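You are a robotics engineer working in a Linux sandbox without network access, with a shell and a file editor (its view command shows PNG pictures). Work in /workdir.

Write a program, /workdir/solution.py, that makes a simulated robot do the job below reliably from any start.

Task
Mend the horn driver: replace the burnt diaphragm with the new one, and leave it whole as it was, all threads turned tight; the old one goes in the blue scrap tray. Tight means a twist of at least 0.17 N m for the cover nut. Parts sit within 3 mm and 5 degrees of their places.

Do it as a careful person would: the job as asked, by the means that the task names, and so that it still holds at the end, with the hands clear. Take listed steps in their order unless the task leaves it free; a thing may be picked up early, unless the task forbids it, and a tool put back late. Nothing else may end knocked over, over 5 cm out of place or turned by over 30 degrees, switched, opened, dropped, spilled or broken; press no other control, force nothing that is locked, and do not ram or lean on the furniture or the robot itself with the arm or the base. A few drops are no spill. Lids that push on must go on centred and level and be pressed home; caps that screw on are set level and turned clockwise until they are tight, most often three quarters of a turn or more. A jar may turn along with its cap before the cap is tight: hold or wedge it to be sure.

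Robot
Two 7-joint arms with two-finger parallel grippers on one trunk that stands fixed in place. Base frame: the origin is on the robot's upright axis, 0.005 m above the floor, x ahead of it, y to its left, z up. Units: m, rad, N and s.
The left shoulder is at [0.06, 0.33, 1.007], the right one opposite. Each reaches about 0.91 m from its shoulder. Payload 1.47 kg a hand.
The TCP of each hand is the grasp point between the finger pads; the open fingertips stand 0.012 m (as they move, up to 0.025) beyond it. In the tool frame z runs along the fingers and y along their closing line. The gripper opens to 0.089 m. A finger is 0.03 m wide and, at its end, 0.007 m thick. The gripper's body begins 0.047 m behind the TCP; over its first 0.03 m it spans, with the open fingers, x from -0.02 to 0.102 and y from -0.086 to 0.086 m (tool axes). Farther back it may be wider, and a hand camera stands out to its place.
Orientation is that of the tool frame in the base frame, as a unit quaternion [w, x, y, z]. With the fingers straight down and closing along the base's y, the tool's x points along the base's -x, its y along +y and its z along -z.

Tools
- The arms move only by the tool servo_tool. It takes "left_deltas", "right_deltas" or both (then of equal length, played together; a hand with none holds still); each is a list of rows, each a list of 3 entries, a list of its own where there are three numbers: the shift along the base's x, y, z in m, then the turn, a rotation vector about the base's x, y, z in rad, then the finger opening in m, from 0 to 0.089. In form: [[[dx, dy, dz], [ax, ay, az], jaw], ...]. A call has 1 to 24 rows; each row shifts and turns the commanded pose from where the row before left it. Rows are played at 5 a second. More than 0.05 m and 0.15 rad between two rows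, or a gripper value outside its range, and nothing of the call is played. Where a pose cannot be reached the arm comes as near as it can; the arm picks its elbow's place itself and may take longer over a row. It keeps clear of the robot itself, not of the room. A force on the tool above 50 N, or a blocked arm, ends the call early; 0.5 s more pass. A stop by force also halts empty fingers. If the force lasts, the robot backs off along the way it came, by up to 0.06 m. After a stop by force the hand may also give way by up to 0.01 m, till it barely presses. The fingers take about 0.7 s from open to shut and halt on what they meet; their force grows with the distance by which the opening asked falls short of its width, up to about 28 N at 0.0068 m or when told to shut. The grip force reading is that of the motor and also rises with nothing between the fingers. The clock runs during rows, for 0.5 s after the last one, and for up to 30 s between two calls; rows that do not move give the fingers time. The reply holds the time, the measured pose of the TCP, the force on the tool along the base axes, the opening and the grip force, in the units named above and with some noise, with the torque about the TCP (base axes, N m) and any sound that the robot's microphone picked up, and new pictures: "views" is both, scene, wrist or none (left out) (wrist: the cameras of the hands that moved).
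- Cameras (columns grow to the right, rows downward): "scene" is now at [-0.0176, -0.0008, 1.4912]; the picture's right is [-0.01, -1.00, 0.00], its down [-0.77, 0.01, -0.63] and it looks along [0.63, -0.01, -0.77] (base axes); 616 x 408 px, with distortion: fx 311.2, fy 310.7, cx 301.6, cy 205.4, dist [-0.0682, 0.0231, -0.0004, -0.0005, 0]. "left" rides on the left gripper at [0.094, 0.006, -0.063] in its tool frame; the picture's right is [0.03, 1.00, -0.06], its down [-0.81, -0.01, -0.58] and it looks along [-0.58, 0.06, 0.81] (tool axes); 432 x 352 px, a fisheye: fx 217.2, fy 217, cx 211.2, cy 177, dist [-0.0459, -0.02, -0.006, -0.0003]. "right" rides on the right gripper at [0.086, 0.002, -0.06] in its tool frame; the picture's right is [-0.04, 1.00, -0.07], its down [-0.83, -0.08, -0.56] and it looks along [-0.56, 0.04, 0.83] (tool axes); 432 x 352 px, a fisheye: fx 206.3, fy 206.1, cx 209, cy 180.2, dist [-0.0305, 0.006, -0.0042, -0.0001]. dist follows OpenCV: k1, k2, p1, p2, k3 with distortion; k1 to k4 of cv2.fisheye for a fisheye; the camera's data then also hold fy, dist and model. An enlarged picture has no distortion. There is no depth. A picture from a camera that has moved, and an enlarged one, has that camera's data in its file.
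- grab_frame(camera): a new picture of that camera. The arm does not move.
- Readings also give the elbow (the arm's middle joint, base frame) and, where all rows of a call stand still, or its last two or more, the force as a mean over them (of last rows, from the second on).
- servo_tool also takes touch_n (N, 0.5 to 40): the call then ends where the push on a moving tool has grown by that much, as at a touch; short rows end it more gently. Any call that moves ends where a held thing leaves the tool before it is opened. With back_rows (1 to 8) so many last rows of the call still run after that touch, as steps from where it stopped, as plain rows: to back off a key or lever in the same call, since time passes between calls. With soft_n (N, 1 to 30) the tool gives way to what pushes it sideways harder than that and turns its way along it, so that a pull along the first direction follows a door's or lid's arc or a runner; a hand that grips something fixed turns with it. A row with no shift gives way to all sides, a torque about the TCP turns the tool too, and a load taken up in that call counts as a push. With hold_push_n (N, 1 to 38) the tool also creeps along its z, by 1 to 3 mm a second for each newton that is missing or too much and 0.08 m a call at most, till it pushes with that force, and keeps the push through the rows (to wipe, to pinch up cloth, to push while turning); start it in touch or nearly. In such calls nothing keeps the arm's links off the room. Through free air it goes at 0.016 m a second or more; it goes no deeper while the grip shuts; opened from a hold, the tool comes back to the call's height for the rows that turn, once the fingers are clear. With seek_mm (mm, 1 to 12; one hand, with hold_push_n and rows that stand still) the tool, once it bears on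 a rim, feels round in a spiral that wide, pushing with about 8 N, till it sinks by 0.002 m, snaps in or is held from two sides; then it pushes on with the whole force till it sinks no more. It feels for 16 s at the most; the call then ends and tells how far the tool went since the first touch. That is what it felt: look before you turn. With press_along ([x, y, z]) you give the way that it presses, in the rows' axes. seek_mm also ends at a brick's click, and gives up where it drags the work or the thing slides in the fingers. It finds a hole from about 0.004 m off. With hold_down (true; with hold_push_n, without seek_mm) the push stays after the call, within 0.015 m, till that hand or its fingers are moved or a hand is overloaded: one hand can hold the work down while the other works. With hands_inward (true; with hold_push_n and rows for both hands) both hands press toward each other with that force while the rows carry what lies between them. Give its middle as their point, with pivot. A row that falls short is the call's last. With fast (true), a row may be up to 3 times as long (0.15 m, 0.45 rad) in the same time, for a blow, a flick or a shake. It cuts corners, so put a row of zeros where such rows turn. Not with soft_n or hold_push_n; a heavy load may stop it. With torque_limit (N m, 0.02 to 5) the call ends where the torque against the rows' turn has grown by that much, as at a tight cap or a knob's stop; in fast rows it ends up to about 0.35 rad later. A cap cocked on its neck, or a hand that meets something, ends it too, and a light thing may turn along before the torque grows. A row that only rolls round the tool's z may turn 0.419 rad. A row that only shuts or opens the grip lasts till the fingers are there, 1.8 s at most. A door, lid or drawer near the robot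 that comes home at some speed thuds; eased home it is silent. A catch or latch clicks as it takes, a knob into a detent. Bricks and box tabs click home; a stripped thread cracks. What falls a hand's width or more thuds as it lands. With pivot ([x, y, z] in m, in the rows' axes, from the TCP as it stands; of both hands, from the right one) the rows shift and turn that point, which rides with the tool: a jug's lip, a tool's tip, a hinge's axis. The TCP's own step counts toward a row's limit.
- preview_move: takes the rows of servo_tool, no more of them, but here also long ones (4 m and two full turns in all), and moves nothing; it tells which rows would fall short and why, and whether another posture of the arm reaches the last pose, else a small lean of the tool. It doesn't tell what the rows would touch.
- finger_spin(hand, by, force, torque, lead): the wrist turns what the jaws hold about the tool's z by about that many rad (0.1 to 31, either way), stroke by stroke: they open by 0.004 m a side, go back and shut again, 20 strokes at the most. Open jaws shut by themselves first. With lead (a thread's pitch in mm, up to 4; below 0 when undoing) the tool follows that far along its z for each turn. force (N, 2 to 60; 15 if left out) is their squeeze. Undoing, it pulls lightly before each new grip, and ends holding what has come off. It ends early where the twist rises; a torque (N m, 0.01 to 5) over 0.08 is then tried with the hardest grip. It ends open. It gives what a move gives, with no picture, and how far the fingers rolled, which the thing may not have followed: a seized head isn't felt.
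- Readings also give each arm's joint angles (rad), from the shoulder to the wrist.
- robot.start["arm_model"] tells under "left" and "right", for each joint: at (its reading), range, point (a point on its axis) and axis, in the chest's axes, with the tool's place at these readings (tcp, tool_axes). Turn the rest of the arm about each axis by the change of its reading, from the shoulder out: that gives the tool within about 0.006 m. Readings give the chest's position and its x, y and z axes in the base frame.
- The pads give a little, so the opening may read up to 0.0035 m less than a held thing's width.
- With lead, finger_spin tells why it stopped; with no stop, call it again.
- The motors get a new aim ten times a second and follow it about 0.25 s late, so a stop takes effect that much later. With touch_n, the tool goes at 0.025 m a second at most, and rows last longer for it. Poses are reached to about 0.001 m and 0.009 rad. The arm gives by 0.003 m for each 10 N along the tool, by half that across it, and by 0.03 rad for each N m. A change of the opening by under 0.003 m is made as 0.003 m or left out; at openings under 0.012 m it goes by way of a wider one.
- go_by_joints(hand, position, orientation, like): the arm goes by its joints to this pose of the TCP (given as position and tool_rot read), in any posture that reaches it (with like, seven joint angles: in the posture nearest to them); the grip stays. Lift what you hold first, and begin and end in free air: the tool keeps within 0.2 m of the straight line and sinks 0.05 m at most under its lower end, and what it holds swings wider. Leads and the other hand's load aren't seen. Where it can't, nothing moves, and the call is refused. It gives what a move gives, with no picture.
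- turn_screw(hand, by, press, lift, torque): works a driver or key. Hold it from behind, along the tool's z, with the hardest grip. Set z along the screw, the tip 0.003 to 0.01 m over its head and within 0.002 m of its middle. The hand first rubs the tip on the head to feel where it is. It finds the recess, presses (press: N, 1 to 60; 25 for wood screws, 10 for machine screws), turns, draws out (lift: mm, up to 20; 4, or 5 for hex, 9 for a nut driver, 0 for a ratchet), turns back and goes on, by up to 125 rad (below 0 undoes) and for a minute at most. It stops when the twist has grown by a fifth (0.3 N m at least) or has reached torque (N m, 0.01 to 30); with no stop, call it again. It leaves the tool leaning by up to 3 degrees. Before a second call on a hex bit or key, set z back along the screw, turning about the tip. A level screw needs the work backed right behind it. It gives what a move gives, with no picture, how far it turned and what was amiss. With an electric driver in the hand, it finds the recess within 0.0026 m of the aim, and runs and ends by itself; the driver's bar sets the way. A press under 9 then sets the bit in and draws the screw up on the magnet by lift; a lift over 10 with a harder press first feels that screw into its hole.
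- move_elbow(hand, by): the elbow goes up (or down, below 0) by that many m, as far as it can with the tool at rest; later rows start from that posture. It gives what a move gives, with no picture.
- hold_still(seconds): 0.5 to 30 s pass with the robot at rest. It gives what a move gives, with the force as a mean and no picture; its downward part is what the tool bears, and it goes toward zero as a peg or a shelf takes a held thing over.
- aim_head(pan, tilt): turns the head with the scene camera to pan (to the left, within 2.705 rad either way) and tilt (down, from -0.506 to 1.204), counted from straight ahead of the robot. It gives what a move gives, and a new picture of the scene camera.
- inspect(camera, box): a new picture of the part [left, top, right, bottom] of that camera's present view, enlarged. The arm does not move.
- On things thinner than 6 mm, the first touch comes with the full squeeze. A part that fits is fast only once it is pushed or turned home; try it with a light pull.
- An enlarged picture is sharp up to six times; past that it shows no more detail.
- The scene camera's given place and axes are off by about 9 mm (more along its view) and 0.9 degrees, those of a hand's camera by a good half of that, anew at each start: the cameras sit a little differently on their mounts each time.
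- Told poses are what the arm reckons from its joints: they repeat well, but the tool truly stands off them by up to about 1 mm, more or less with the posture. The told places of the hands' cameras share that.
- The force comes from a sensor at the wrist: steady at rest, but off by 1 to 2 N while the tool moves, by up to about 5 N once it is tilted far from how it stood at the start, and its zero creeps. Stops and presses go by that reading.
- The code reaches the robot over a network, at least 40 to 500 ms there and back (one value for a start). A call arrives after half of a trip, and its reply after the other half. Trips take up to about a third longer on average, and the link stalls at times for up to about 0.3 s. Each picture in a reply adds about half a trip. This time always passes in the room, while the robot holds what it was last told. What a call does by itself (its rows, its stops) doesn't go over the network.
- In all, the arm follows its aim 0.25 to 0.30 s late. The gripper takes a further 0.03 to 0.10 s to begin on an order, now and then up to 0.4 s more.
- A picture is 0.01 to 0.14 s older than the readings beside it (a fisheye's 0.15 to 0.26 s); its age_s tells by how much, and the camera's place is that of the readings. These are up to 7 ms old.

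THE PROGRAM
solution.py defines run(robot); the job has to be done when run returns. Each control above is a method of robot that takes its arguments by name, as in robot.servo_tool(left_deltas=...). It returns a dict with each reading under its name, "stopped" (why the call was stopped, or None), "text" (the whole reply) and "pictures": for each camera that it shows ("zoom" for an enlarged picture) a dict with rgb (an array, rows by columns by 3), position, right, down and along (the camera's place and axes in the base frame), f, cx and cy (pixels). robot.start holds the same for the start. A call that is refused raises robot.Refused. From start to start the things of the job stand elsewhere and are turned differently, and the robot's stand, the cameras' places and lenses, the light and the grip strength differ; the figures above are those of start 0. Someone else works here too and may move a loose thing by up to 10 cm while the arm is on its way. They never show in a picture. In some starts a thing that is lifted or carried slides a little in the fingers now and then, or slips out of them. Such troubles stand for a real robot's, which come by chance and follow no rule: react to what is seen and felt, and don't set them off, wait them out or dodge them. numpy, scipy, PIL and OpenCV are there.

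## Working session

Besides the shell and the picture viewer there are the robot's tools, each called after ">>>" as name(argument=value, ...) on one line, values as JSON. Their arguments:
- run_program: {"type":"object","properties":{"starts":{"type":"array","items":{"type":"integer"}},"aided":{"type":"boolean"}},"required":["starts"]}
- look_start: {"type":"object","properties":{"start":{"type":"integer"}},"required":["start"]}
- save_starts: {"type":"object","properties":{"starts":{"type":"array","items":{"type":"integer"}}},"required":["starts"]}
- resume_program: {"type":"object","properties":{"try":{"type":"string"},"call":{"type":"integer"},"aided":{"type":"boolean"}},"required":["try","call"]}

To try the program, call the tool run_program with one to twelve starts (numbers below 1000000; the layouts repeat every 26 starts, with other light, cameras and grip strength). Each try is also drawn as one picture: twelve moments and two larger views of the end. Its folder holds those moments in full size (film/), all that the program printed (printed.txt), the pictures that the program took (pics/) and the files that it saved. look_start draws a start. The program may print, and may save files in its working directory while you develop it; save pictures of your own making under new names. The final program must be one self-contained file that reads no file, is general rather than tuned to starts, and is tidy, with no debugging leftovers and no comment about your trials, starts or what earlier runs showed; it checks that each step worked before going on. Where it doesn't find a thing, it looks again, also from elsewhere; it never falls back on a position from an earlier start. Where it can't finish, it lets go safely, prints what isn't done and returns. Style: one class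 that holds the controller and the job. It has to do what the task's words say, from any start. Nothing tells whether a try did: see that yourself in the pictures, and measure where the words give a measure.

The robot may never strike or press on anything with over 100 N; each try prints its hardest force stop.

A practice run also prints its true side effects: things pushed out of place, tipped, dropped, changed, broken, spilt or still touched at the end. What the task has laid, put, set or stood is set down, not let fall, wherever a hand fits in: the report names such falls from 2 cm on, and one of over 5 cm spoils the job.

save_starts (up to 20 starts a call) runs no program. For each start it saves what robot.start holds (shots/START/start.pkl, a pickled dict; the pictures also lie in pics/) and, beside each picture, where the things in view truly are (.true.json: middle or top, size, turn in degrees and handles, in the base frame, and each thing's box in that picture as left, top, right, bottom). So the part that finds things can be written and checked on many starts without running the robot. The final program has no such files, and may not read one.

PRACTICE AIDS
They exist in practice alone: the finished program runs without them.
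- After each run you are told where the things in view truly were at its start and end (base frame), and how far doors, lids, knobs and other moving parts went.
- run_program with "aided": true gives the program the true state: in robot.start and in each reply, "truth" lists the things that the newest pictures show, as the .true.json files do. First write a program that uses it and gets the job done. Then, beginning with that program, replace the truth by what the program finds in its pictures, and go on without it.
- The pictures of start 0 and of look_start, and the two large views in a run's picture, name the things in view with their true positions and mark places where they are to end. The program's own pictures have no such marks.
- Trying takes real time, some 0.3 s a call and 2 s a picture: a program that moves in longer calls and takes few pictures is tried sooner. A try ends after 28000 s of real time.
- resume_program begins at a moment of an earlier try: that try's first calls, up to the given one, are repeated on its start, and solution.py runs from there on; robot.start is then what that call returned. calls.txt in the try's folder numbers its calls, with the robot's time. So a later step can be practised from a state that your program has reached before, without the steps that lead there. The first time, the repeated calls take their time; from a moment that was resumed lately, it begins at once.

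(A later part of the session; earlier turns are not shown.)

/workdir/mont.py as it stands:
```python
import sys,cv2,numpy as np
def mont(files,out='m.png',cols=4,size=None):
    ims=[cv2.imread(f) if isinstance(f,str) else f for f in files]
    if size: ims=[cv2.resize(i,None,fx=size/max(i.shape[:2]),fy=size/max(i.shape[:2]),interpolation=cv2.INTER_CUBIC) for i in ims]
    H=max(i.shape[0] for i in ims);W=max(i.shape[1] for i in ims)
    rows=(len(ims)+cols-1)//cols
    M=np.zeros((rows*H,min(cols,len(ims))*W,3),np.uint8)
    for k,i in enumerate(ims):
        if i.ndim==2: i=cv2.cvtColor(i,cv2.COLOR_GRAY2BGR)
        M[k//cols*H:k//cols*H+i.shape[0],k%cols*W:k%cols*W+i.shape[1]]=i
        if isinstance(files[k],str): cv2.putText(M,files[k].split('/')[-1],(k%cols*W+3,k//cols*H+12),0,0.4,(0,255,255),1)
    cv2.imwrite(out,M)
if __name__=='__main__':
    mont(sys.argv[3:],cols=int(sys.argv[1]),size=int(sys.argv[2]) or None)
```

>>> run_program(starts=[129,130,131,132,133,134,135,136,137,138,139,140], aided=true)

```text
start 129: the program ran to its end; ended at 866 s after 419 calls; force stops 0; side effects: none; picture: runs/059_start129/film.png
truly, at the start (base frame, m): horn driver magnet middle [0.599, -0.028, 0.798], turned -118.0 degrees; new diaphragm middle [0.688, -0.142, 0.767], turned 23.0 degrees; throat cover middle [0.599, -0.028, 0.831], turned -118.0 degrees; cover nut middle [0.644, -0.052, 0.834], turned -2.0 degrees; cover nut middle [0.597, 0.023, 0.833], turned -118.0 degrees; cover nut middle [0.556, -0.055, 0.833], turned -118.0 degrees; blue scrap tray top [0.568, -0.258, 0.764], turned 61.0 degrees; blue scrap tray middle [0.568, -0.258, 0.772], turned 61.0 degrees; brown capacitor middle [0.711, -0.28, 0.775], turned -105.0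 degrees; green capacitor middle [0.73, -0.336, 0.771], turned -142.0 degrees; green nine-volt battery middle [0.744, -0.424, 0.784], turned -135.0 degrees; black capacitor middle [0.769, -0.355, 0.772], turned -123.0 degrees; blue nine-volt battery middle [0.763, -0.509, 0.784], turned -129.0 degrees; red iron switch middle [0.73, -0.579, 0.787], turned to -11.0 degrees (shut -11.0, open 11.0)
truly, at the end (base frame, m): horn driver magnet middle [0.599, -0.028, 0.798], turned -118.0 degrees; new diaphragm middle [0.6, -0.028, 0.811], turned -44.0 degrees; throat cover middle [0.599, -0.028, 0.831], turned -117.0 degrees; cover nut middle [0.644, -0.052, 0.833], turned 60.0 degrees; cover nut middle [0.597, 0.023, 0.833], turned -66.0 degrees; cover nut middle [0.556, -0.055, 0.833], turned -91.0 degrees; burnt diaphragm middle [0.568, -0.258, 0.771], turned -119.0 degrees; blue scrap tray top [0.568, -0.258, 0.764], turned 61.0 degrees
truly, parts that move: red iron switch turns from -11 (shut) to 11 (open) degrees: -11 at the start, -11 to -11 on the way, -11 at the end; supply volts knob turns from -135 (shut) to 135 (open) degrees: -135 at the start, -135 to -135 on the way, -135 at the end; supply power switch turns from -11 (shut) to 11 (open) degrees: -11 at the start, -11 to -11 on the way, -11 at the end
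The horn driver is mended.

start 130: the program ran to its end; ended at 1017 s after 471 calls; force stops 0; side effects: none; picture: runs/059_start130/film.png
truly, at the start (base frame, m): horn driver magnet middle [0.604, 0.22, 0.794], turned -137.0 degrees; new diaphragm middle [0.635, 0.013, 0.762], turned -174.0 degrees; throat cover middle [0.603, 0.22, 0.827], turned -137.0 degrees; cover nut middle [0.639, 0.182, 0.829], turned -137.0 degrees; cover nut middle [0.619, 0.269, 0.829], turned -137.0 degrees; cover nut middle [0.553, 0.208, 0.829], turned -34.0 degrees; blue scrap tray top [0.648, -0.153, 0.759], turned -106.0 degrees; blue scrap tray middle [0.648, -0.153, 0.767], turned -106.0 degrees; brown capacitor middle [0.739, -0.031, 0.772], turned -43.0 degrees
truly, at the end (base frame, m): horn driver magnet middle [0.602, 0.219, 0.794], turned -139.0 degrees; new diaphragm middle [0.601, 0.22, 0.806], turned 175.0 degrees; spacer ring middle [0.601, 0.22, 0.811], turned -139.0 degrees; throat cover middle [0.601, 0.22, 0.827], turned -139.0 degrees; cover nut middle [0.636, 0.18, 0.829], turned 123.0 degrees; cover nut middle [0.619, 0.268, 0.829], turned 38.0 degrees; cover nut middle [0.551, 0.21, 0.829], turned -39.0 degrees; burnt diaphragm middle [0.647, -0.151, 0.766], turned -120.0 degrees; blue scrap tray top [0.648, -0.153, 0.759], turned -106.0 degrees
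truly, parts that move: test fan turns from 0 (shut) to 360 (open) degrees: -0 at the start, -0 to -0 on the way, -0 at the end; supply volts knob turns from -135 (shut) to 135 (open) degrees: -135 at the start, -135 to -135 on the way, -135 at the end; supply power switch turns from -11 (shut) to 11 (open) degrees: -11 at the start, -11 to -11 on the way, -11 at the end
The horn driver is mended.

start 131: the program ran to its end; ended at 1046 s after 467 calls; force stops 0; side effects: none; picture: runs/059_start131/film.png
truly, at the start (base frame, m): horn driver magnet middle [0.718, 0.341, 0.791], turned -91.0 degrees; new diaphragm middle [0.757, 0.23, 0.76], turned 172.0 degrees; throat cover middle [0.717, 0.341, 0.825], turned -91.0 degrees; cover nut middle [0.77, 0.34, 0.827], turned -91.0 degrees; cover nut middle [0.692, 0.387, 0.827], turned -91.0 degrees; cover nut middle [0.691, 0.296, 0.827], turned 77.0 degrees; blue scrap tray top [0.78, 0.076, 0.757], turned -84.0 degrees
truly, at the end (base frame, m): horn driver magnet middle [0.719, 0.342, 0.791], turned -90.0 degrees; new diaphragm middle [0.719, 0.342, 0.804], turned -124.0 degrees; spacer ring middle [0.719, 0.342, 0.809], turned -90.0 degrees; throat cover middle [0.719, 0.341, 0.825], turned -90.0 degrees; cover nut middle [0.771, 0.342, 0.827], turned 64.0 degrees; cover nut middle [0.692, 0.387, 0.827], turned -2.0 degrees; cover nut middle [0.693, 0.296, 0.827], turned 144.0 degrees; burnt diaphragm middle [0.777, 0.079, 0.764], turned -114.0 degrees; blue scrap tray top [0.78, 0.076, 0.757], turned -84.0 degrees
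truly, parts that move: supply volts knob turns from -135 (shut) to 135 (open) degrees: -135 at the start, -135 to -135 on the way, -135 at the end; supply power switch turns from -11 (shut) to 11 (open) degrees: -11 at the start, -11 to -11 on the way, -11 at the end
The horn driver is mended.

start 132: the program ran to its end; ended at 1070 s after 476 calls; force stops 0; side effects: none; picture: runs/059_start132/film.png
truly, at the start (base frame, m): horn driver magnet middle [0.648, 0.218, 0.792], turned -121.0 degrees; new diaphragm middle [0.598, 0.066, 0.762], turned 151.0 degrees; throat cover middle [0.647, 0.218, 0.825], turned -121.0 degrees; cover nut middle [0.691, 0.191, 0.827], turned -121.0 degrees; cover nut middle [0.649, 0.268, 0.827], turned -121.0 degrees; cover nut middle [0.603, 0.193, 0.827], turned -121.0 degrees; blue scrap tray top [0.661, -0.077, 0.759], turned -64.0 degrees; blue scrap tray middle [0.661, -0.077, 0.765], turned -64.0 degrees; brown capacitor middle [0.774, -0.037, 0.771], turned -111.0 degrees
truly, at the end (base frame, m): horn driver magnet middle [0.648, 0.218, 0.792], turned -122.0 degrees; new diaphragm middle [0.648, 0.219, 0.805], turned 154.0 degrees; spacer ring middle [0.648, 0.219, 0.81], turned -122.0 degrees; throat cover middle [0.648, 0.219, 0.825], turned -122.0 degrees; cover nut middle [0.691, 0.192, 0.827], turned -82.0 degrees; cover nut middle [0.649, 0.268, 0.827], turned -72.0 degrees; cover nut middle [0.604, 0.194, 0.827], turned -67.0 degrees; burnt diaphragm middle [0.661, -0.076, 0.766], turned -78.0 degrees; blue scrap tray top [0.661, -0.077, 0.759], turned -64.0 degrees
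truly, parts that move: supply volts knob turns from -135 (shut) to 135 (open) degrees: -135 at the start, -135 to -135 on the way, -135 at the end; supply power switch turns from -11 (shut) to 11 (open) degrees: -11 at the start, -11 to -11 on the way, -11 at the end; test fan turns from 0 (shut) to 360 (open) degrees: 0 at the start, 0 to 0 on the way, 0 at the end
The horn driver is mended.

start 133: the program ran to its end; ended at 1008 s after 463 calls; force stops 0; side effects: none; picture: runs/059_start133/film.png
truly, at the start (base frame, m): horn driver magnet middle [0.605, 0.109, 0.794], turned -84.0 degrees; new diaphragm middle [0.602, -0.171, 0.763], turned 151.0 degrees; throat cover middle [0.605, 0.109, 0.828], turned -84.0 degrees; cover nut middle [0.657, 0.114, 0.829], turned -84.0 degrees; cover nut middle [0.575, 0.151, 0.831], turned 3.0 degrees; cover nut middle [0.584, 0.061, 0.83], turned -110.0 degrees; blue scrap tray top [0.706, -0.103, 0.759], turned -155.0 degrees; spirit bottle cap middle [0.801, 0.465, 0.885], turned -105.0 degrees; steel dish middle [0.791, 0.359, 0.772], turned -134.0 degrees; cleaning spirit bottle middle [0.801, 0.465, 0.822], turned -105.0 degrees
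truly, at the end (base frame, m): horn driver magnet middle [0.605, 0.11, 0.794], turned -84.0 degrees; new diaphragm middle [0.605, 0.11, 0.807], turned -169.0 degrees; spacer ring middle [0.606, 0.11, 0.812], turned -84.0 degrees; throat cover middle [0.605, 0.11, 0.828], turned -84.0 degrees; cover nut middle [0.656, 0.115, 0.829], turned 65.0 degrees; cover nut middle [0.574, 0.151, 0.829], turned -68.0 degrees; cover nut middle [0.584, 0.062, 0.829], turned 43.0 degrees; burnt diaphragm middle [0.705, -0.099, 0.766], turned -140.0 degrees; blue scrap tray top [0.706, -0.103, 0.759], turned -155.0 degrees
truly, parts that move: supply volts knob turns from -135 (shut) to 135 (open) degrees: -135 at the start, -135 to -135 on the way, -135 at the end; supply power switch turns from -11 (shut) to 11 (open) degrees: -11 at the start, -11 to -11 on the way, -11 at the end; red iron switch turns from -11 (shut) to 11 (open) degrees: -11 at the start, -11 to -11 on the way, -11 at the end
The horn driver is mended.

start 134: the program ran to its end; ended at 1133 s after 464 calls; force stops 0; side effects: none; picture: runs/059_start134/film.png
truly, at the start (base frame, m): horn driver magnet middle [0.652, 0.103, 0.809], turned -103.0 degrees; new diaphragm middle [0.58, 0.021, 0.777], turned -4.0 degrees; throat cover middle [0.652, 0.104, 0.844], turned -103.0 degrees; cover nut middle [0.704, 0.092, 0.847], turned 139.0 degrees; cover nut middle [0.636, 0.155, 0.847], turned 138.0 degrees; cover nut middle [0.615, 0.064, 0.846], turned -103.0 degrees; blue scrap tray top [0.718, -0.094, 0.773], turned -98.0 degrees; blue scrap tray middle [0.718, -0.094, 0.78], turned -98.0 degrees; black capacitor middle [0.776, -0.208, 0.782], turned -74.0 degrees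; brown capacitor middle [0.791, -0.157, 0.785], turned -99.0 degrees
truly, at the end (base frame, m): horn driver magnet middle [0.652, 0.104, 0.809], turned -103.0 degrees; new diaphragm middle [0.653, 0.104, 0.823], turned -106.0 degrees; throat cover middle [0.652, 0.105, 0.844], turned -103.0 degrees; cover nut middle [0.704, 0.092, 0.846], turned 80.0 degrees; cover nut middle [0.636, 0.156, 0.846], turned 20.0 degrees; cover nut middle [0.615, 0.065, 0.846], turned 43.0 degrees; burnt diaphragm middle [0.716, -0.093, 0.781], turned 161.0 degrees; blue scrap tray top [0.718, -0.094, 0.773], turned -98.0 degrees
truly, parts that move: supply volts knob turns from -135 (shut) to 135 (open) degrees: -135 at the start, -135 to -135 on the way, -135 at the end; supply power switch turns from -11 (shut) to 11 (open) degrees: -11 at the start, -11 to -11 on the way, -11 at the end
The horn driver is mended.

start 135: the program ran to its end; ended at 1230 s after 516 calls; force stops 0; side effects: none; picture: runs/059_start135/film.png
truly, at the start (base frame, m): horn driver magnet middle [0.659, 0.04, 0.798], turned -78.0 degrees; new diaphragm middle [0.645, -0.096, 0.767], turned 175.0 degrees; throat cover middle [0.659, 0.04, 0.832], turned -78.0 degrees; cover nut middle [0.709, 0.051, 0.834], turned 94.0 degrees; cover nut middle [0.625, 0.078, 0.835], turned 158.0 degrees; cover nut middle [0.643, -0.009, 0.833], turned 19.0 degrees; blue scrap tray top [0.61, -0.234, 0.764], turned -82.0 degrees; blue scrap tray middle [0.61, -0.234, 0.771], turned -82.0 degrees
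truly, at the end (base frame, m): horn driver magnet middle [0.658, 0.042, 0.798], turned -80.0 degrees; new diaphragm middle [0.659, 0.042, 0.811], turned 175.0 degrees; throat cover middle [0.659, 0.042, 0.832], turned -80.0 degrees; cover nut middle [0.709, 0.051, 0.833], turned -10.0 degrees; cover nut middle [0.625, 0.081, 0.833], turned 136.0 degrees; cover nut middle [0.641, -0.007, 0.833], turned -18.0 degrees; burnt diaphragm middle [0.61, -0.233, 0.771], turned 105.0 degrees; blue scrap tray top [0.61, -0.234, 0.764], turned -82.0 degrees; black key fob middle [0.565, -0.809, 0.764], turned -135.0 degrees; black motorbike key middle [0.445, -0.872, 0.763], turned -165.0 degrees
truly, parts that move: supply volts knob turns from -135 (shut) to 135 (open) degrees: -135 at the start, -135 to -135 on the way, -135 at the end; supply power switch turns from -11 (shut) to 11 (open) degrees: -11 at the start, -11 to -11 on the way, -11 at the end; red iron switch turns from -11 (shut) to 11 (open) degrees: -11 at the start, -11 to -11 on the way, -11 at the end
276 678.3 reach_for ('the spacer ring is not where it was')
The horn driver is mended.

start 136: the program ran to its end; ended at 858 s after 417 calls; force stops 0; side effects: none; picture: runs/059_start136/film.png
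truly, at the start (base frame, m): horn driver magnet middle [0.657, 0.377, 0.793], turned -88.0 degrees; new diaphragm middle [0.63, 0.176, 0.762], turned -56.0 degrees; throat cover middle [0.657, 0.377, 0.826], turned -88.0 degrees; cover nut middle [0.708, 0.379, 0.828], turned 56.0 degrees; cover nut middle [0.63, 0.421, 0.827], turned -88.0 degrees; cover nut middle [0.633, 0.332, 0.828], turned 115.0 degrees; blue scrap tray top [0.756, 0.069, 0.759], turned -93.0 degrees; steel dish middle [0.752, 0.484, 0.771], turned -76.0 degrees; spirit bottle cap middle [0.8, 0.647, 0.884], turned -45.0 degrees
truly, at the end (base frame, m): horn driver magnet middle [0.657, 0.377, 0.793], turned -88.0 degrees; new diaphragm middle [0.656, 0.377, 0.805], turned -34.0 degrees; spacer ring middle [0.657, 0.377, 0.81], turned -87.0 degrees; throat cover middle [0.656, 0.376, 0.826], turned -87.0 degrees; cover nut middle [0.708, 0.379, 0.827], turned 170.0 degrees; cover nut middle [0.629, 0.42, 0.827], turned 83.0 degrees; cover nut middle [0.633, 0.332, 0.827], turned -91.0 degrees; burnt diaphragm middle [0.755, 0.07, 0.766], turned -93.0 degrees; blue scrap tray top [0.756, 0.069, 0.759], turned -93.0 degrees
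truly, parts that move: supply volts knob turns from -135 (shut) to 135 (open) degrees: -135 at the start, -135 to -135 on the way, -135 at the end; supply power switch turns from -11 (shut) to 11 (open) degrees: -11 at the start, -11 to -11 on the way, -11 at the end
The horn driver is mended.

start 137: the program ran to its end; ended at 976 s after 408 calls; force stops 0; side effects: none; picture: runs/059_start137/film.png
truly, at the start (base frame, m): horn driver magnet middle [0.673, 0.178, 0.791], turned -140.0 degrees; new diaphragm middle [0.614, -0.095, 0.759], turned -84.0 degrees; throat cover middle [0.673, 0.179, 0.825], turned -140.0 degrees; cover nut middle [0.707, 0.138, 0.827], turned -110.0 degrees; cover nut middle [0.691, 0.227, 0.826], turned -140.0 degrees; cover nut middle [0.622, 0.169, 0.827], turned 167.0 degrees; blue scrap tray top [0.747, 0.019, 0.756], turned 108.0 degrees; blue scrap tray middle [0.747, 0.019, 0.763], turned 108.0 degrees; green capacitor middle [0.799, -0.104, 0.762], turned -130.0 degrees; black capacitor middle [0.806, -0.064, 0.764], turned -106.0 degrees
truly, at the end (base frame, m): horn driver magnet middle [0.672, 0.178, 0.791], turned -141.0 degrees; new diaphragm middle [0.673, 0.178, 0.804], turned -111.0 degrees; spacer ring middle [0.672, 0.178, 0.809], turned -141.0 degrees; throat cover middle [0.672, 0.179, 0.825], turned -141.0 degrees; cover nut middle [0.705, 0.138, 0.826], turned 37.0 degrees; cover nut middle [0.691, 0.227, 0.826], turned 79.0 degrees; cover nut middle [0.621, 0.17, 0.826], turned 92.0 degrees; burnt diaphragm middle [0.747, 0.02, 0.763], turned -95.0 degrees; blue scrap tray top [0.747, 0.02, 0.756], turned 108.0 degrees
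truly, parts that move: supply volts knob turns from -135 (shut) to 135 (open) degrees: -135 at the start, -135 to -135 on the way, -135 at the end; supply power switch turns from -11 (shut) to 11 (open) degrees: -11 at the start, -11 to -11 on the way, -11 at the end
The horn driver is mended.

start 138: the program ran to its end; ended at 1223 s after 532 calls; force stops 0; side effects: none; picture: runs/059_start138/film.png
truly, at the start (base frame, m): horn driver magnet middle [0.694, 0.128, 0.8], turned -36.0 degrees; new diaphragm middle [0.621, -0.083, 0.768], turned -44.0 degrees; throat cover middle [0.694, 0.128, 0.834], turned -36.0 degrees; cover nut middle [0.724, 0.171, 0.836], turned 66.0 degrees; cover nut middle [0.642, 0.134, 0.836], turned -36.0 degrees; cover nut middle [0.716, 0.081, 0.836], turned 57.0 degrees; blue scrap tray top [0.74, -0.114, 0.765], turned -89.0 degrees
truly, at the end (base frame, m): horn driver magnet middle [0.694, 0.129, 0.8], turned -36.0 degrees; new diaphragm middle [0.695, 0.129, 0.813], turned -51.0 degrees; throat cover middle [0.695, 0.129, 0.834], turned -36.0 degrees; cover nut middle [0.725, 0.171, 0.836], turned 35.0 degrees; cover nut middle [0.642, 0.134, 0.836], turned 26.0 degrees; cover nut middle [0.716, 0.081, 0.836], turned -141.0 degrees; burnt diaphragm middle [0.739, -0.113, 0.772], turned -82.0 degrees; blue scrap tray top [0.74, -0.114, 0.765], turned -89.0 degrees
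truly, parts that move: supply volts knob turns from -135 (shut) to 135 (open) degrees: -135 at the start, -135 to -135 on the way, -135 at the end; supply power switch turns from -11 (shut) to 11 (open) degrees: -11 at the start, -11 to -11 on the way, -11 at the end; test fan turns from 0 (shut) to 360 (open) degrees: -0 at the start, -0 to -0 on the way, -0 at the end
427 982.0 pick ('the nut 3 slipped out of the fingers')
453 1048.6 NOTE ['heard: thud']
453 1048.6 lower_onto_seat ('the nut 3 slipped out of the fingers')
The horn driver is mended.

start 139: the program ran to its end; ended at 904 s after 433 calls; force stops 0; side effects: none; picture: runs/059_start139/film.png
truly, at the start (base frame, m): horn driver magnet middle [0.675, 0.228, 0.804], turned -49.0 degrees; new diaphragm middle [0.621, 0.011, 0.773], turned 100.0 degrees; throat cover middle [0.674, 0.228, 0.837], turned -49.0 degrees; cover nut middle [0.713, 0.262, 0.839], turned -170.0 degrees; cover nut middle [0.626, 0.244, 0.839], turned -141.0 degrees; cover nut middle [0.685, 0.177, 0.84], turned -55.0 degrees; blue scrap tray top [0.672, -0.151, 0.77], turned -87.0 degrees; blue scrap tray middle [0.672, -0.151, 0.777], turned -87.0 degrees
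truly, at the end (base frame, m): horn driver magnet middle [0.674, 0.227, 0.804], turned -49.0 degrees; new diaphragm middle [0.673, 0.227, 0.817], turned 180.0 degrees; spacer ring middle [0.674, 0.228, 0.821], turned 67.0 degrees; throat cover middle [0.673, 0.227, 0.837], turned -48.0 degrees; cover nut middle [0.712, 0.262, 0.839], turned -142.0 degrees; cover nut middle [0.625, 0.244, 0.839], turned 5.0 degrees; cover nut middle [0.684, 0.177, 0.839], turned 12.0 degrees; burnt diaphragm middle [0.67, -0.15, 0.777], turned -102.0 degrees; blue scrap tray top [0.67, -0.151, 0.77], turned -87.0 degrees; black motorbike key middle [0.556, -0.782, 0.769], turned -161.0 degrees
truly, parts that move: supply volts knob turns from -135 (shut) to 135 (open) degrees: -135 at the start, -135 to -135 on the way, -135 at the end; supply power switch turns from -11 (shut) to 11 (open) degrees: -11 at the start, -11 to -11 on the way, -11 at the end; test fan turns from 0 (shut) to 360 (open) degrees: 0 at the start, 0 to 0 on the way, 0 at the end
The horn driver is mended.

start 140: the program ran to its end; ended at 1290 s after 554 calls; force stops 0; side effects: none; picture: runs/059_start140/film.png
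truly, at the start (base frame, m): horn driver magnet middle [0.711, 0.058, 0.792], turned -96.0 degrees; new diaphragm middle [0.627, -0.153, 0.761], turned -9.0 degrees; throat cover middle [0.711, 0.058, 0.826], turned -96.0 degrees; cover nut middle [0.763, 0.052, 0.828], turned -4.0 degrees; cover nut middle [0.69, 0.105, 0.828], turned -35.0 degrees; cover nut middle [0.68, 0.016, 0.827], turned -96.0 degrees; blue scrap tray top [0.59, -0.293, 0.757], turned -66.0 degrees; blue scrap tray middle [0.59, -0.293, 0.764], turned -66.0 degrees; brown capacitor middle [0.722, -0.284, 0.769], turned -111.0 degrees
truly, at the end (base frame, m): horn driver magnet middle [0.71, 0.059, 0.792], turned -92.0 degrees; new diaphragm middle [0.71, 0.06, 0.805], turned 5.0 degrees; throat cover middle [0.711, 0.06, 0.826], turned -92.0 degrees; cover nut middle [0.762, 0.057, 0.827], turned 32.0 degrees; cover nut middle [0.686, 0.105, 0.827], turned -56.0 degrees; cover nut middle [0.683, 0.015, 0.827], turned -23.0 degrees; burnt diaphragm middle [0.591, -0.292, 0.764], turned 159.0 degrees; blue scrap tray top [0.59, -0.293, 0.757], turned -66.0 degrees
truly, parts that move: supply power switch turns from -11 (shut) to 11 (open) degrees: -11 at the start, -11 to -11 on the way, -11 at the end; supply volts knob turns from -135 (shut) to 135 (open) degrees: -135 at the start, -135 to -135 on the way, -135 at the end
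252 640.7 reach_for ('the new diaphragm is not where it was')
The horn driver is mended.
```

```bash
cd /workdir && cp core.py solution.py && awk 'length>120' solution.py | wc -l && grep -c "truth\|pickle\|RESUME" solution.py; grep -h "is tight" runs/05[69]_*/log.txt | awk '{print $6}' | sort | uniq -c | tr -s ' \n' ' '
```

```text
0
0
 14 0.26 15 0.27 21 0.28 10 0.29 6 0.30 2 0.31 1 0.34 
```

>>> run_program(starts=[141,142,143,144,145,146,147,148,149,150,151,152])

```text
start 141: the program ran to its end; ended at 996 s after 408 calls; force stops 0; side effects: none; picture: runs/060_start141/film.png
truly, at the start (base frame, m): horn driver magnet middle [0.628, 0.26, 0.803], turned -41.0 degrees; new diaphragm middle [0.73, -0.055, 0.771], turned 40.0 degrees; throat cover middle [0.628, 0.26, 0.838], turned -41.0 degrees; cover nut middle [0.663, 0.3, 0.839], turned -41.0 degrees; cover nut middle [0.576, 0.27, 0.839], turned 45.0 degrees; cover nut middle [0.645, 0.21, 0.841], turned 59.0 degrees; blue scrap tray top [0.626, -0.09, 0.768], turned 19.0 degrees; blue scrap tray middle [0.626, -0.09, 0.774], turned 19.0 degrees
truly, at the end (base frame, m): horn driver magnet middle [0.628, 0.26, 0.803], turned -41.0 degrees; new diaphragm middle [0.628, 0.26, 0.816], turned -39.0 degrees; spacer ring middle [0.629, 0.26, 0.821], turned -41.0 degrees; throat cover middle [0.629, 0.26, 0.838], turned -41.0 degrees; cover nut middle [0.663, 0.3, 0.839], turned -159.0 degrees; cover nut middle [0.576, 0.271, 0.839], turned -40.0 degrees; cover nut middle [0.645, 0.21, 0.839], turned 52.0 degrees; burnt diaphragm middle [0.627, -0.089, 0.775], turned -161.0 degrees; blue scrap tray top [0.626, -0.09, 0.768], turned 19.0 degrees
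truly, parts that move: supply power switch turns from -11 (shut) to 11 (open) degrees: -11 at the start, -11 to -11 on the way, -11 at the end; supply volts knob turns from -135 (shut) to 135 (open) degrees: -135 at the start, -135 to -135 on the way, -135 at the end
nut 1 is tight at 0.27 N m
nut 2 is tight at 0.28 N m
nut 3 is tight at 0.28 N m
The horn driver is mended.

start 142: the program ran to its end; ended at 1011 s after 462 calls; force stops 0; side effects: none; picture: runs/060_start142/film.png
truly, at the start (base frame, m): horn driver magnet middle [0.602, 0.329, 0.806], turned -124.0 degrees; new diaphragm middle [0.633, 0.128, 0.774], turned -37.0 degrees; throat cover middle [0.602, 0.33, 0.84], turned -124.0 degrees; cover nut middle [0.645, 0.3, 0.841], turned -124.0 degrees; cover nut middle [0.606, 0.382, 0.841], turned -124.0 degrees; cover nut middle [0.555, 0.306, 0.842], turned 30.0 degrees; blue scrap tray top [0.743, 0.032, 0.771], turned 136.0 degrees; blue scrap tray middle [0.743, 0.032, 0.778], turned 136.0 degrees; spirit bottle cap middle [0.8, 0.597, 0.897], turned -79.0 degrees; steel dish middle [0.761, 0.503, 0.785], turned -23.0 degrees; cleaning spirit bottle middle [0.8, 0.597, 0.834], turned -79.0 degrees
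truly, at the end (base frame, m): horn driver magnet middle [0.602, 0.329, 0.806], turned -124.0 degrees; new diaphragm middle [0.601, 0.329, 0.819], turned -48.0 degrees; spacer ring middle [0.601, 0.329, 0.824], turned -109.0 degrees; throat cover middle [0.601, 0.33, 0.84], turned -124.0 degrees; cover nut middle [0.645, 0.3, 0.841], turned 51.0 degrees; cover nut middle [0.605, 0.382, 0.841], turned -79.0 degrees; cover nut middle [0.554, 0.306, 0.841], turned 95.0 degrees; burnt diaphragm middle [0.74, 0.031, 0.778], turned -75.0 degrees; blue scrap tray top [0.743, 0.032, 0.771], turned 136.0 degrees
truly, parts that move: supply volts knob turns from -135 (shut) to 135 (open) degrees: -135 at the start, -135 to -135 on the way, -135 at the end; supply power switch turns from -11 (shut) to 11 (open) degrees: -11 at the start, -11 to -11 on the way, -11 at the end
fit the spacer ring: nothing was felt under the hand
nut 1 is tight at 0.28 N m
nut 2 is tight at 0.29 N m
nut 3 is tight at 0.28 N m
The horn driver is mended.

start 143: the program ran to its end; ended at 1030 s after 521 calls; force stops 0; side effects: none; picture: runs/060_start143/film.png
truly, at the start (base frame, m): horn driver magnet middle [0.621, 0.188, 0.802], turned -77.0 degrees; new diaphragm middle [0.628, 0.0, 0.771], turned 158.0 degrees; throat cover middle [0.621, 0.188, 0.835], turned -77.0 degrees; cover nut middle [0.671, 0.199, 0.836], turned -77.0 degrees; cover nut middle [0.587, 0.225, 0.836], turned -77.0 degrees; cover nut middle [0.606, 0.14, 0.836], turned -77.0 degrees; blue scrap tray top [0.68, -0.163, 0.768], turned -96.0 degrees; spirit bottle cap middle [0.793, 0.433, 0.894], turned -126.0 degrees; cleaning spirit bottle middle [0.793, 0.433, 0.831], turned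 -126.0 degrees; blue scrap tray middle [0.68, -0.163, 0.775], turned -96.0 degrees; steel dish middle [0.815, 0.279, 0.783], turned -73.0 degrees
truly, at the end (base frame, m): horn driver magnet middle [0.621, 0.189, 0.802], turned -77.0 degrees; new diaphragm middle [0.62, 0.189, 0.814], turned 82.0 degrees; throat cover middle [0.621, 0.189, 0.835], turned -78.0 degrees; cover nut middle [0.67, 0.2, 0.836], turned -14.0 degrees; cover nut middle [0.587, 0.226, 0.836], turned -69.0 degrees; cover nut middle [0.606, 0.141, 0.836], turned -34.0 degrees; burnt diaphragm middle [0.679, -0.162, 0.775], turned 140.0 degrees; blue scrap tray top [0.68, -0.163, 0.768], turned -96.0 degrees; black motorbike key middle [0.577, -0.792, 0.768], turned -157.0 degrees
truly, parts that move: supply volts knob turns from -135 (shut) to 135 (open) degrees: -135 at the start, -135 to -135 on the way, -135 at the end; supply power switch turns from -11 (shut) to 11 (open) degrees: -11 at the start, -11 to -11 on the way, -11 at the end; red iron switch turns from -11 (shut) to 11 (open) degrees: -11 at the start, -11 to -11 on the way, -11 at the end
nut 1 is tight at 0.28 N m
nut 2 is tight at 0.26 N m
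nut 3 is tight at 0.27 N m
The horn driver is mended.

start 144: the program ran to its end; ended at 1221 s after 547 calls; force stops 0; side effects: none; picture: runs/060_start144/film.png
truly, at the start (base frame, m): horn driver magnet middle [0.735, 0.185, 0.79], turned -94.0 degrees; new diaphragm middle [0.747, -0.025, 0.758], turned -174.0 degrees; throat cover middle [0.734, 0.185, 0.824], turned -94.0 degrees; cover nut middle [0.787, 0.181, 0.826], turned 31.0 degrees; cover nut middle [0.712, 0.232, 0.825], turned -94.0 degrees; cover nut middle [0.705, 0.142, 0.827], turned -145.0 degrees; blue scrap tray top [0.686, -0.128, 0.755], turned -101.0 degrees; blue scrap tray middle [0.686, -0.128, 0.763], turned -101.0 degrees
truly, at the end (base frame, m): horn driver magnet middle [0.734, 0.185, 0.79], turned -97.0 degrees; new diaphragm middle [0.733, 0.185, 0.803], turned -144.0 degrees; spacer ring middle [0.734, 0.185, 0.808], turned -97.0 degrees; throat cover middle [0.734, 0.185, 0.824], turned -96.0 degrees; cover nut middle [0.786, 0.179, 0.825], turned -15.0 degrees; cover nut middle [0.713, 0.233, 0.825], turned 80.0 degrees; cover nut middle [0.703, 0.143, 0.825], turned 124.0 degrees; burnt diaphragm middle [0.684, -0.127, 0.762], turned -133.0 degrees; blue scrap tray top [0.686, -0.128, 0.755], turned -101.0 degrees
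truly, parts that move: supply power switch turns from -11 (shut) to 11 (open) degrees: -11 at the start, -11 to -11 on the way, -11 at the end; supply volts knob turns from -135 (shut) to 135 (open) degrees: -135 at the start, -135 to -135 on the way, -135 at the end
fit the cover: the cover is not where it was
nut 1 is tight at 0.26 N m
nut 2 is tight at 0.27 N m
nut 3 is tight at 0.29 N m
The horn driver is mended.

start 145: the program ran to its end; ended at 970 s after 453 calls; force stops 0; side effects: none; picture: runs/060_start145/film.png
truly, at the start (base frame, m): horn driver magnet middle [0.627, 0.257, 0.798], turned -45.0 degrees; new diaphragm middle [0.792, 0.1, 0.767], turned 81.0 degrees; throat cover middle [0.626, 0.256, 0.832], turned -45.0 degrees; cover nut middle [0.663, 0.293, 0.835], turned -163.0 degrees; cover nut middle [0.577, 0.27, 0.833], turned -45.0 degrees; cover nut middle [0.64, 0.207, 0.834], turned 111.0 degrees; blue scrap tray top [0.738, -0.014, 0.764], turned -66.0 degrees; blue scrap tray middle [0.738, -0.014, 0.771], turned -66.0 degrees; spirit bottle cap middle [0.794, 0.584, 0.89], turned -46.0 degrees; steel dish middle [0.772, 0.462, 0.778], turned -73.0 degrees
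truly, at the end (base frame, m): horn driver magnet middle [0.626, 0.256, 0.798], turned -44.0 degrees; new diaphragm middle [0.626, 0.255, 0.811], turned 92.0 degrees; spacer ring middle [0.627, 0.255, 0.816], turned -45.0 degrees; throat cover middle [0.626, 0.255, 0.832], turned -44.0 degrees; cover nut middle [0.662, 0.293, 0.833], turned -168.0 degrees; cover nut middle [0.577, 0.269, 0.833], turned -172.0 degrees; cover nut middle [0.64, 0.207, 0.833], turned -60.0 degrees; burnt diaphragm middle [0.737, -0.015, 0.771], turned -97.0 degrees; blue scrap tray top [0.737, -0.014, 0.764], turned -66.0 degrees
truly, parts that move: supply volts knob turns from -135 (shut) to 135 (open) degrees: -135 at the start, -135 to -135 on the way, -135 at the end; supply power switch turns from -11 (shut) to 11 (open) degrees: -11 at the start, -11 to -11 on the way, -11 at the end
nut 1 is tight at 0.28 N m
nut 2 is tight at 0.27 N m
nut 3 is tight at 0.26 N m
The horn driver is mended.

start 146: the program ran to its end; ended at 949 s after 444 calls; force stops 0; side effects: none; picture: runs/060_start146/film.png
truly, at the start (base frame, m): horn driver magnet middle [0.647, -0.058, 0.797], turned -119.0 degrees; new diaphragm middle [0.535, -0.273, 0.765], turned -154.0 degrees; throat cover middle [0.647, -0.058, 0.83], turned -119.0 degrees; cover nut middle [0.692, -0.084, 0.832], turned -119.0 degrees; cover nut middle [0.646, -0.007, 0.832], turned 29.0 degrees; cover nut middle [0.602, -0.085, 0.832], turned -119.0 degrees; blue scrap tray top [0.59, -0.36, 0.762], turned -117.0 degrees; blue scrap tray middle [0.59, -0.36, 0.769], turned -117.0 degrees; brown capacitor middle [0.695, -0.356, 0.774], turned -58.0 degrees; smoked glass fuse middle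 [0.684, -0.449, 0.761], turned -106.0 degrees; black capacitor middle [0.713, -0.406, 0.771], turned -95.0 degrees; green capacitor middle [0.758, -0.381, 0.768], turned -143.0 degrees; green nine-volt battery middle [0.76, -0.438, 0.783], turned -143.0 degrees; blue nine-volt battery middle [0.741, -0.536, 0.783], turned -84.0 degrees; insulating tape middle [0.795, -0.237, 0.768], turned -77.0 degrees; red iron switch middle [0.695, -0.626, 0.786], turned to -11.0 degrees (shut -11.0, open 11.0)
truly, at the end (base frame, m): horn driver magnet middle [0.646, -0.059, 0.797], turned -119.0 degrees; new diaphragm middle [0.646, -0.059, 0.81], turned 180.0 degrees; throat cover middle [0.646, -0.059, 0.83], turned -119.0 degrees; cover nut middle [0.691, -0.085, 0.832], turned 41.0 degrees; cover nut middle [0.645, -0.007, 0.832], turned -115.0 degrees; cover nut middle [0.601, -0.086, 0.832], turned -39.0 degrees; burnt diaphragm middle [0.591, -0.361, 0.769], turned -147.0 degrees; blue scrap tray top [0.59, -0.36, 0.762], turned -117.0 degrees; blue scrap tray middle [0.59, -0.36, 0.769], turned -117.0 degrees; red iron switch middle [0.695, -0.626, 0.786], turned to -11.0 degrees (shut -11.0, open 11.0)
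truly, parts that move: red iron switch turns from -11 (shut) to 11 (open) degrees: -11 at the start, -11 to -11 on the way, -11 at the end; supply volts knob turns from -135 (shut) to 135 (open) degrees: -135 at the start, -135 to -135 on the way, -135 at the end; supply power switch turns from -11 (shut) to 11 (open) degrees: -11 at the start, -11 to -11 on the way, -11 at the end
nut 1 is tight at 0.27 N m
nut 2 is tight at 0.27 N m
nut 3 is tight at 0.30 N m
The horn driver is mended.

start 147: the program ran to its end; ended at 1133 s after 520 calls; force stops 0; side effects: none; picture: runs/060_start147/film.png
truly, at the start (base frame, m): horn driver magnet middle [0.641, 0.199, 0.794], turned -139.0 degrees; new diaphragm middle [0.671, -0.132, 0.762], turned -82.0 degrees; throat cover middle [0.641, 0.199, 0.828], turned -139.0 degrees; cover nut middle [0.676, 0.159, 0.83], turned 11.0 degrees; cover nut middle [0.658, 0.248, 0.829], turned -139.0 degrees; cover nut middle [0.59, 0.189, 0.83], turned -70.0 degrees; blue scrap tray top [0.697, 0.005, 0.759], turned 52.0 degrees
truly, at the end (base frame, m): horn driver magnet middle [0.642, 0.2, 0.794], turned -139.0 degrees; new diaphragm middle [0.642, 0.2, 0.807], turned 139.0 degrees; spacer ring middle [0.642, 0.199, 0.812], turned -140.0 degrees; throat cover middle [0.642, 0.2, 0.828], turned -139.0 degrees; cover nut middle [0.676, 0.16, 0.829], turned 18.0 degrees; cover nut middle [0.659, 0.249, 0.829], turned 9.0 degrees; cover nut middle [0.59, 0.19, 0.829], turned -101.0 degrees; burnt diaphragm middle [0.697, 0.006, 0.766], turned -127.0 degrees; blue scrap tray top [0.697, 0.005, 0.759], turned 52.0 degrees
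truly, parts that move: supply power switch turns from -11 (shut) to 11 (open) degrees: -11 at the start, -11 to -11 on the way, -11 at the end; supply volts knob turns from -135 (shut) to 135 (open) degrees: -135 at the start, -135 to -135 on the way, -135 at the end; red iron switch turns from -11 (shut) to 11 (open) degrees: -11 at the start, -11 to -11 on the way, -11 at the end
fit the new diaphragm: the new diaphragm is not where it was
nut 1 is tight at 0.28 N m
nut 2 is tight at 0.26 N m
nut 3 is tight at 0.28 N m
The horn driver is mended.

start 148: the program ran to its end; ended at 1048 s after 445 calls; force stops 0; side effects: none; picture: runs/060_start148/film.png
truly, at the start (base frame, m): horn driver magnet middle [0.587, 0.313, 0.8], turned -105.0 degrees; new diaphragm middle [0.691, 0.119, 0.768], turned -159.0 degrees; throat cover middle [0.587, 0.313, 0.834], turned -105.0 degrees; cover nut middle [0.638, 0.299, 0.836], turned -159.0 degrees; cover nut middle [0.574, 0.364, 0.838], turned 9.0 degrees; cover nut middle [0.55, 0.275, 0.835], turned -105.0 degrees; blue scrap tray top [0.582, 0.023, 0.764], turned -73.0 degrees; spirit bottle cap middle [0.731, 0.557, 0.89], turned -60.0 degrees; blue scrap tray middle [0.582, 0.023, 0.77], turned -73.0 degrees; cleaning spirit bottle middle [0.731, 0.557, 0.827], turned -60.0 degrees; steel dish middle [0.696, 0.405, 0.777], turned -93.0 degrees
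truly, at the end (base frame, m): horn driver magnet middle [0.587, 0.313, 0.8], turned -104.0 degrees; new diaphragm middle [0.587, 0.314, 0.813], turned -144.0 degrees; spacer ring middle [0.587, 0.313, 0.818], turned -104.0 degrees; throat cover middle [0.587, 0.313, 0.834], turned -104.0 degrees; cover nut middle [0.638, 0.3, 0.835], turned -116.0 degrees; cover nut middle [0.573, 0.364, 0.835], turned 135.0 degrees; cover nut middle [0.55, 0.275, 0.835], turned 51.0 degrees; burnt diaphragm middle [0.584, 0.023, 0.771], turned -74.0 degrees; blue scrap tray top [0.582, 0.023, 0.764], turned -73.0 degrees; spirit bottle cap middle [0.731, 0.557, 0.89], turned -60.0 degrees
truly, parts that move: supply volts knob turns from -135 (shut) to 135 (open) degrees: -135 at the start, -135 to -135 on the way, -135 at the end; supply power switch turns from -11 (shut) to 11 (open) degrees: -11 at the start, -11 to -11 on the way, -11 at the end
nut 1 is tight at 0.27 N m
nut 2 is tight at 0.27 N m
nut 3 is tight at 0.28 N m
The horn driver is mended.

start 149: the program ran to its end; ended at 1149 s after 464 calls; force stops 0; side effects: none; picture: runs/060_start149/film.png
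truly, at the start (base frame, m): horn driver magnet middle [0.696, 0.201, 0.807], turned -116.0 degrees; new diaphragm middle [0.782, 0.022, 0.776], turned 62.0 degrees; throat cover middle [0.695, 0.201, 0.84], turned -116.0 degrees; cover nut middle [0.741, 0.179, 0.842], turned -146.0 degrees; cover nut middle [0.692, 0.252, 0.843], turned 85.0 degrees; cover nut middle [0.653, 0.173, 0.842], turned -116.0 degrees; blue scrap tray top [0.703, -0.099, 0.773], turned -80.0 degrees; blue scrap tray middle [0.703, -0.099, 0.781], turned -80.0 degrees
truly, at the end (base frame, m): horn driver magnet middle [0.696, 0.202, 0.807], turned -116.0 degrees; new diaphragm middle [0.697, 0.202, 0.82], turned 68.0 degrees; spacer ring middle [0.697, 0.201, 0.825], turned -116.0 degrees; throat cover middle [0.696, 0.202, 0.84], turned -117.0 degrees; cover nut middle [0.741, 0.179, 0.842], turned 83.0 degrees; cover nut middle [0.693, 0.253, 0.842], turned -27.0 degrees; cover nut middle [0.653, 0.174, 0.842], turned -140.0 degrees; burnt diaphragm middle [0.701, -0.1, 0.78], turned -111.0 degrees; blue scrap tray top [0.703, -0.099, 0.773], turned -80.0 degrees
truly, parts that move: supply volts knob turns from -135 (shut) to 135 (open) degrees: -135 at the start, -135 to -135 on the way, -135 at the end; supply power switch turns from -11 (shut) to 11 (open) degrees: -11 at the start, -11 to -11 on the way, -11 at the end; test fan turns from 0 (shut) to 360 (open) degrees: -0 at the start, -0 to -0 on the way, -0 at the end
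fit the new diaphragm: the new diaphragm is not where it was
nut 1 is tight at 0.28 N m
nut 2 is tight at 0.29 N m
nut 3 is tight at 0.27 N m
The horn driver is mended.

start 150: the program ran to its end; ended at 889 s after 398 calls; force stops 0; side effects: none; picture: runs/060_start150/film.png
truly, at the start (base frame, m): horn driver magnet middle [0.637, 0.334, 0.796], turned -51.0 degrees; new diaphragm middle [0.575, 0.132, 0.764], turned 150.0 degrees; throat cover middle [0.636, 0.334, 0.831], turned -51.0 degrees; cover nut middle [0.678, 0.368, 0.832], turned -51.0 degrees; cover nut middle [0.587, 0.353, 0.832], turned 71.0 degrees; cover nut middle [0.645, 0.282, 0.834], turned 157.0 degrees; blue scrap tray top [0.709, 0.083, 0.761], turned 109.0 degrees; spirit bottle cap middle [0.832, 0.531, 0.886], turned -107.0 degrees; steel dish middle [0.766, 0.392, 0.775], turned -62.0 degrees
truly, at the end (base frame, m): horn driver magnet middle [0.637, 0.334, 0.796], turned -51.0 degrees; new diaphragm middle [0.636, 0.335, 0.809], turned -155.0 degrees; spacer ring middle [0.637, 0.334, 0.814], turned -43.0 degrees; throat cover middle [0.636, 0.334, 0.831], turned -51.0 degrees; cover nut middle [0.678, 0.368, 0.832], turned 159.0 degrees; cover nut middle [0.587, 0.354, 0.832], turned -21.0 degrees; cover nut middle [0.645, 0.282, 0.832], turned 159.0 degrees; burnt diaphragm middle [0.709, 0.083, 0.768], turned -41.0 degrees; blue scrap tray top [0.709, 0.083, 0.761], turned 109.0 degrees; black motorbike key middle [0.601, -0.696, 0.76], turned -153.0 degrees
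truly, parts that move: supply volts knob turns from -135 (shut) to 135 (open) degrees: -135 at the start, -135 to -135 on the way, -135 at the end; supply power switch turns from -11 (shut) to 11 (open) degrees: -11 at the start, -11 to -11 on the way, -11 at the end
nut 1 is tight at 0.29 N m
nut 2 is tight at 0.30 N m
nut 3 is tight at 0.32 N m
The horn driver is mended.

start 151: the program ran to its end; ended at 1126 s after 505 calls; force stops 0; side effects: none; picture: runs/060_start151/film.png
truly, at the start (base frame, m): horn driver magnet middle [0.663, 0.026, 0.791], turned -95.0 degrees; new diaphragm middle [0.554, -0.104, 0.76], turned -155.0 degrees; throat cover middle [0.663, 0.026, 0.825], turned -95.0 degrees; cover nut middle [0.714, 0.021, 0.828], turned 94.0 degrees; cover nut middle [0.642, 0.073, 0.828], turned -147.0 degrees; cover nut middle [0.633, -0.016, 0.826], turned -95.0 degrees; blue scrap tray top [0.646, -0.208, 0.758], turned -101.0 degrees
truly, at the end (base frame, m): horn driver magnet middle [0.662, 0.026, 0.791], turned -95.0 degrees; new diaphragm middle [0.662, 0.026, 0.804], turned 127.0 degrees; throat cover middle [0.662, 0.026, 0.825], turned -95.0 degrees; cover nut middle [0.713, 0.022, 0.826], turned -135.0 degrees; cover nut middle [0.64, 0.072, 0.826], turned -59.0 degrees; cover nut middle [0.633, -0.016, 0.826], turned 77.0 degrees; burnt diaphragm middle [0.646, -0.207, 0.765], turned 85.0 degrees; blue scrap tray top [0.646, -0.208, 0.758], turned -101.0 degrees; black motorbike key middle [0.505, -0.83, 0.757], turned -162.0 degrees
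truly, parts that move: supply volts knob turns from -135 (shut) to 135 (open) degrees: -135 at the start, -135 to -135 on the way, -135 at the end; supply power switch turns from -11 (shut) to 11 (open) degrees: -11 at the start, -11 to -11 on the way, -11 at the end
nut 1 is tight at 0.31 N m
nut 2 is tight at 0.31 N m
nut 3 is tight at 0.29 N m
The horn driver is mended.

start 152: the program ran to its end; ended at 956 s after 441 calls; force stops 0; side effects: none; picture: runs/060_start152/film.png
truly, at the start (base frame, m): horn driver magnet middle [0.69, 0.232, 0.796], turned -120.0 degrees; new diaphragm middle [0.776, 0.089, 0.764], turned 106.0 degrees; throat cover middle [0.69, 0.232, 0.83], turned -120.0 degrees; cover nut middle [0.735, 0.206, 0.832], turned -99.0 degrees; cover nut middle [0.69, 0.285, 0.831], turned 32.0 degrees; cover nut middle [0.644, 0.206, 0.831], turned -120.0 degrees; blue scrap tray top [0.721, -0.031, 0.761], turned 80.0 degrees; blue scrap tray middle [0.721, -0.031, 0.768], turned 80.0 degrees
truly, at the end (base frame, m): horn driver magnet middle [0.689, 0.233, 0.796], turned -121.0 degrees; new diaphragm middle [0.69, 0.233, 0.809], turned 119.0 degrees; throat cover middle [0.689, 0.234, 0.83], turned -121.0 degrees; cover nut middle [0.735, 0.206, 0.831], turned 19.0 degrees; cover nut middle [0.69, 0.285, 0.831], turned -172.0 degrees; cover nut middle [0.644, 0.207, 0.831], turned -136.0 degrees; burnt diaphragm middle [0.721, -0.032, 0.768], turned -100.0 degrees; blue scrap tray top [0.721, -0.031, 0.761], turned 80.0 degrees
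truly, parts that move: supply volts knob turns from -135 (shut) to 135 (open) degrees: -135 at the start, -135 to -135 on the way, -135 at the end; supply power switch turns from -11 (shut) to 11 (open) degrees: -11 at the start, -11 to -11 on the way, -11 at the end
nut 1 is tight at 0.27 N m
nut 2 is tight at 0.28 N m
nut 3 is tight at 0.28 N m
The horn driver is mended.
```

```bash
cd /workdir && cmp solution.py core.py && cmp solution.py runs/060_start152/solution.py && echo same; python3 - <<'E'
import glob
from mont import mont
F=[]
for s in (143,146,151,152):
    P=sorted(glob.glob('runs/060_start%d/pics/*.png'%s)); F.append(P[-20])
P=sorted(glob.glob('runs/060_start142/pics/*.png'))
F+=[P[k] for k in (-30,-29,-27,-20)]
mont(F,cols=4,size=250)
E
```

```text
same
```

View /workdir/m.png

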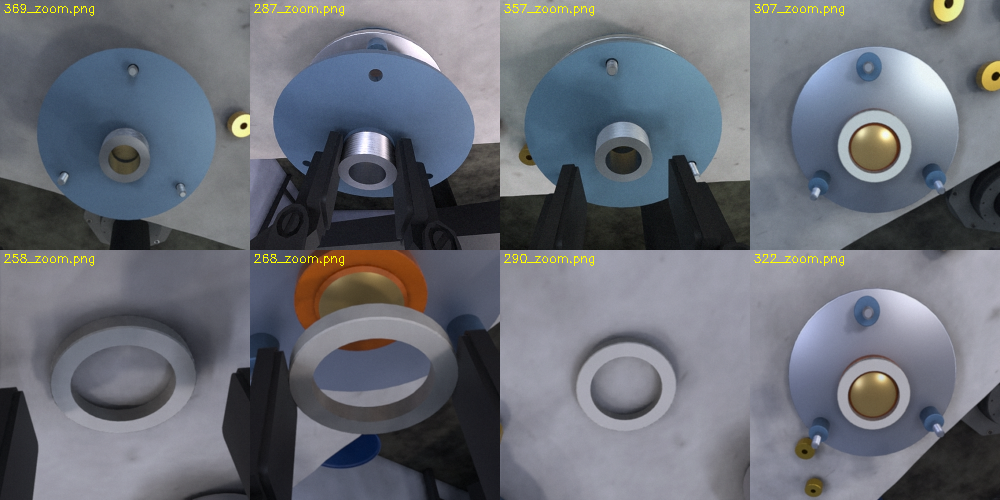

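```bash
cd /workdir && python3 - <<'E'
import glob
from mont import mont
F=[sorted(glob.glob('runs/060_start%d/pics/*.png'%s))[k] for s,k in ((143,-25),(146,-22),(151,-23))]
mont(F,cols=3,size=250)
E
```

```text
(no output)
```

View /workdir/m.png

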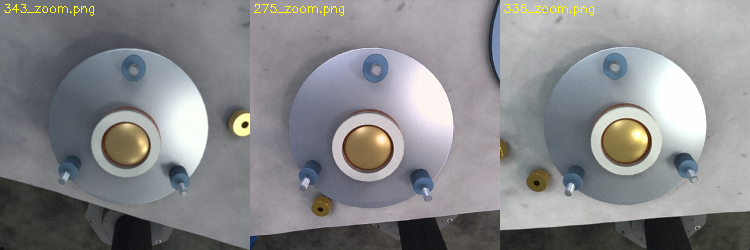

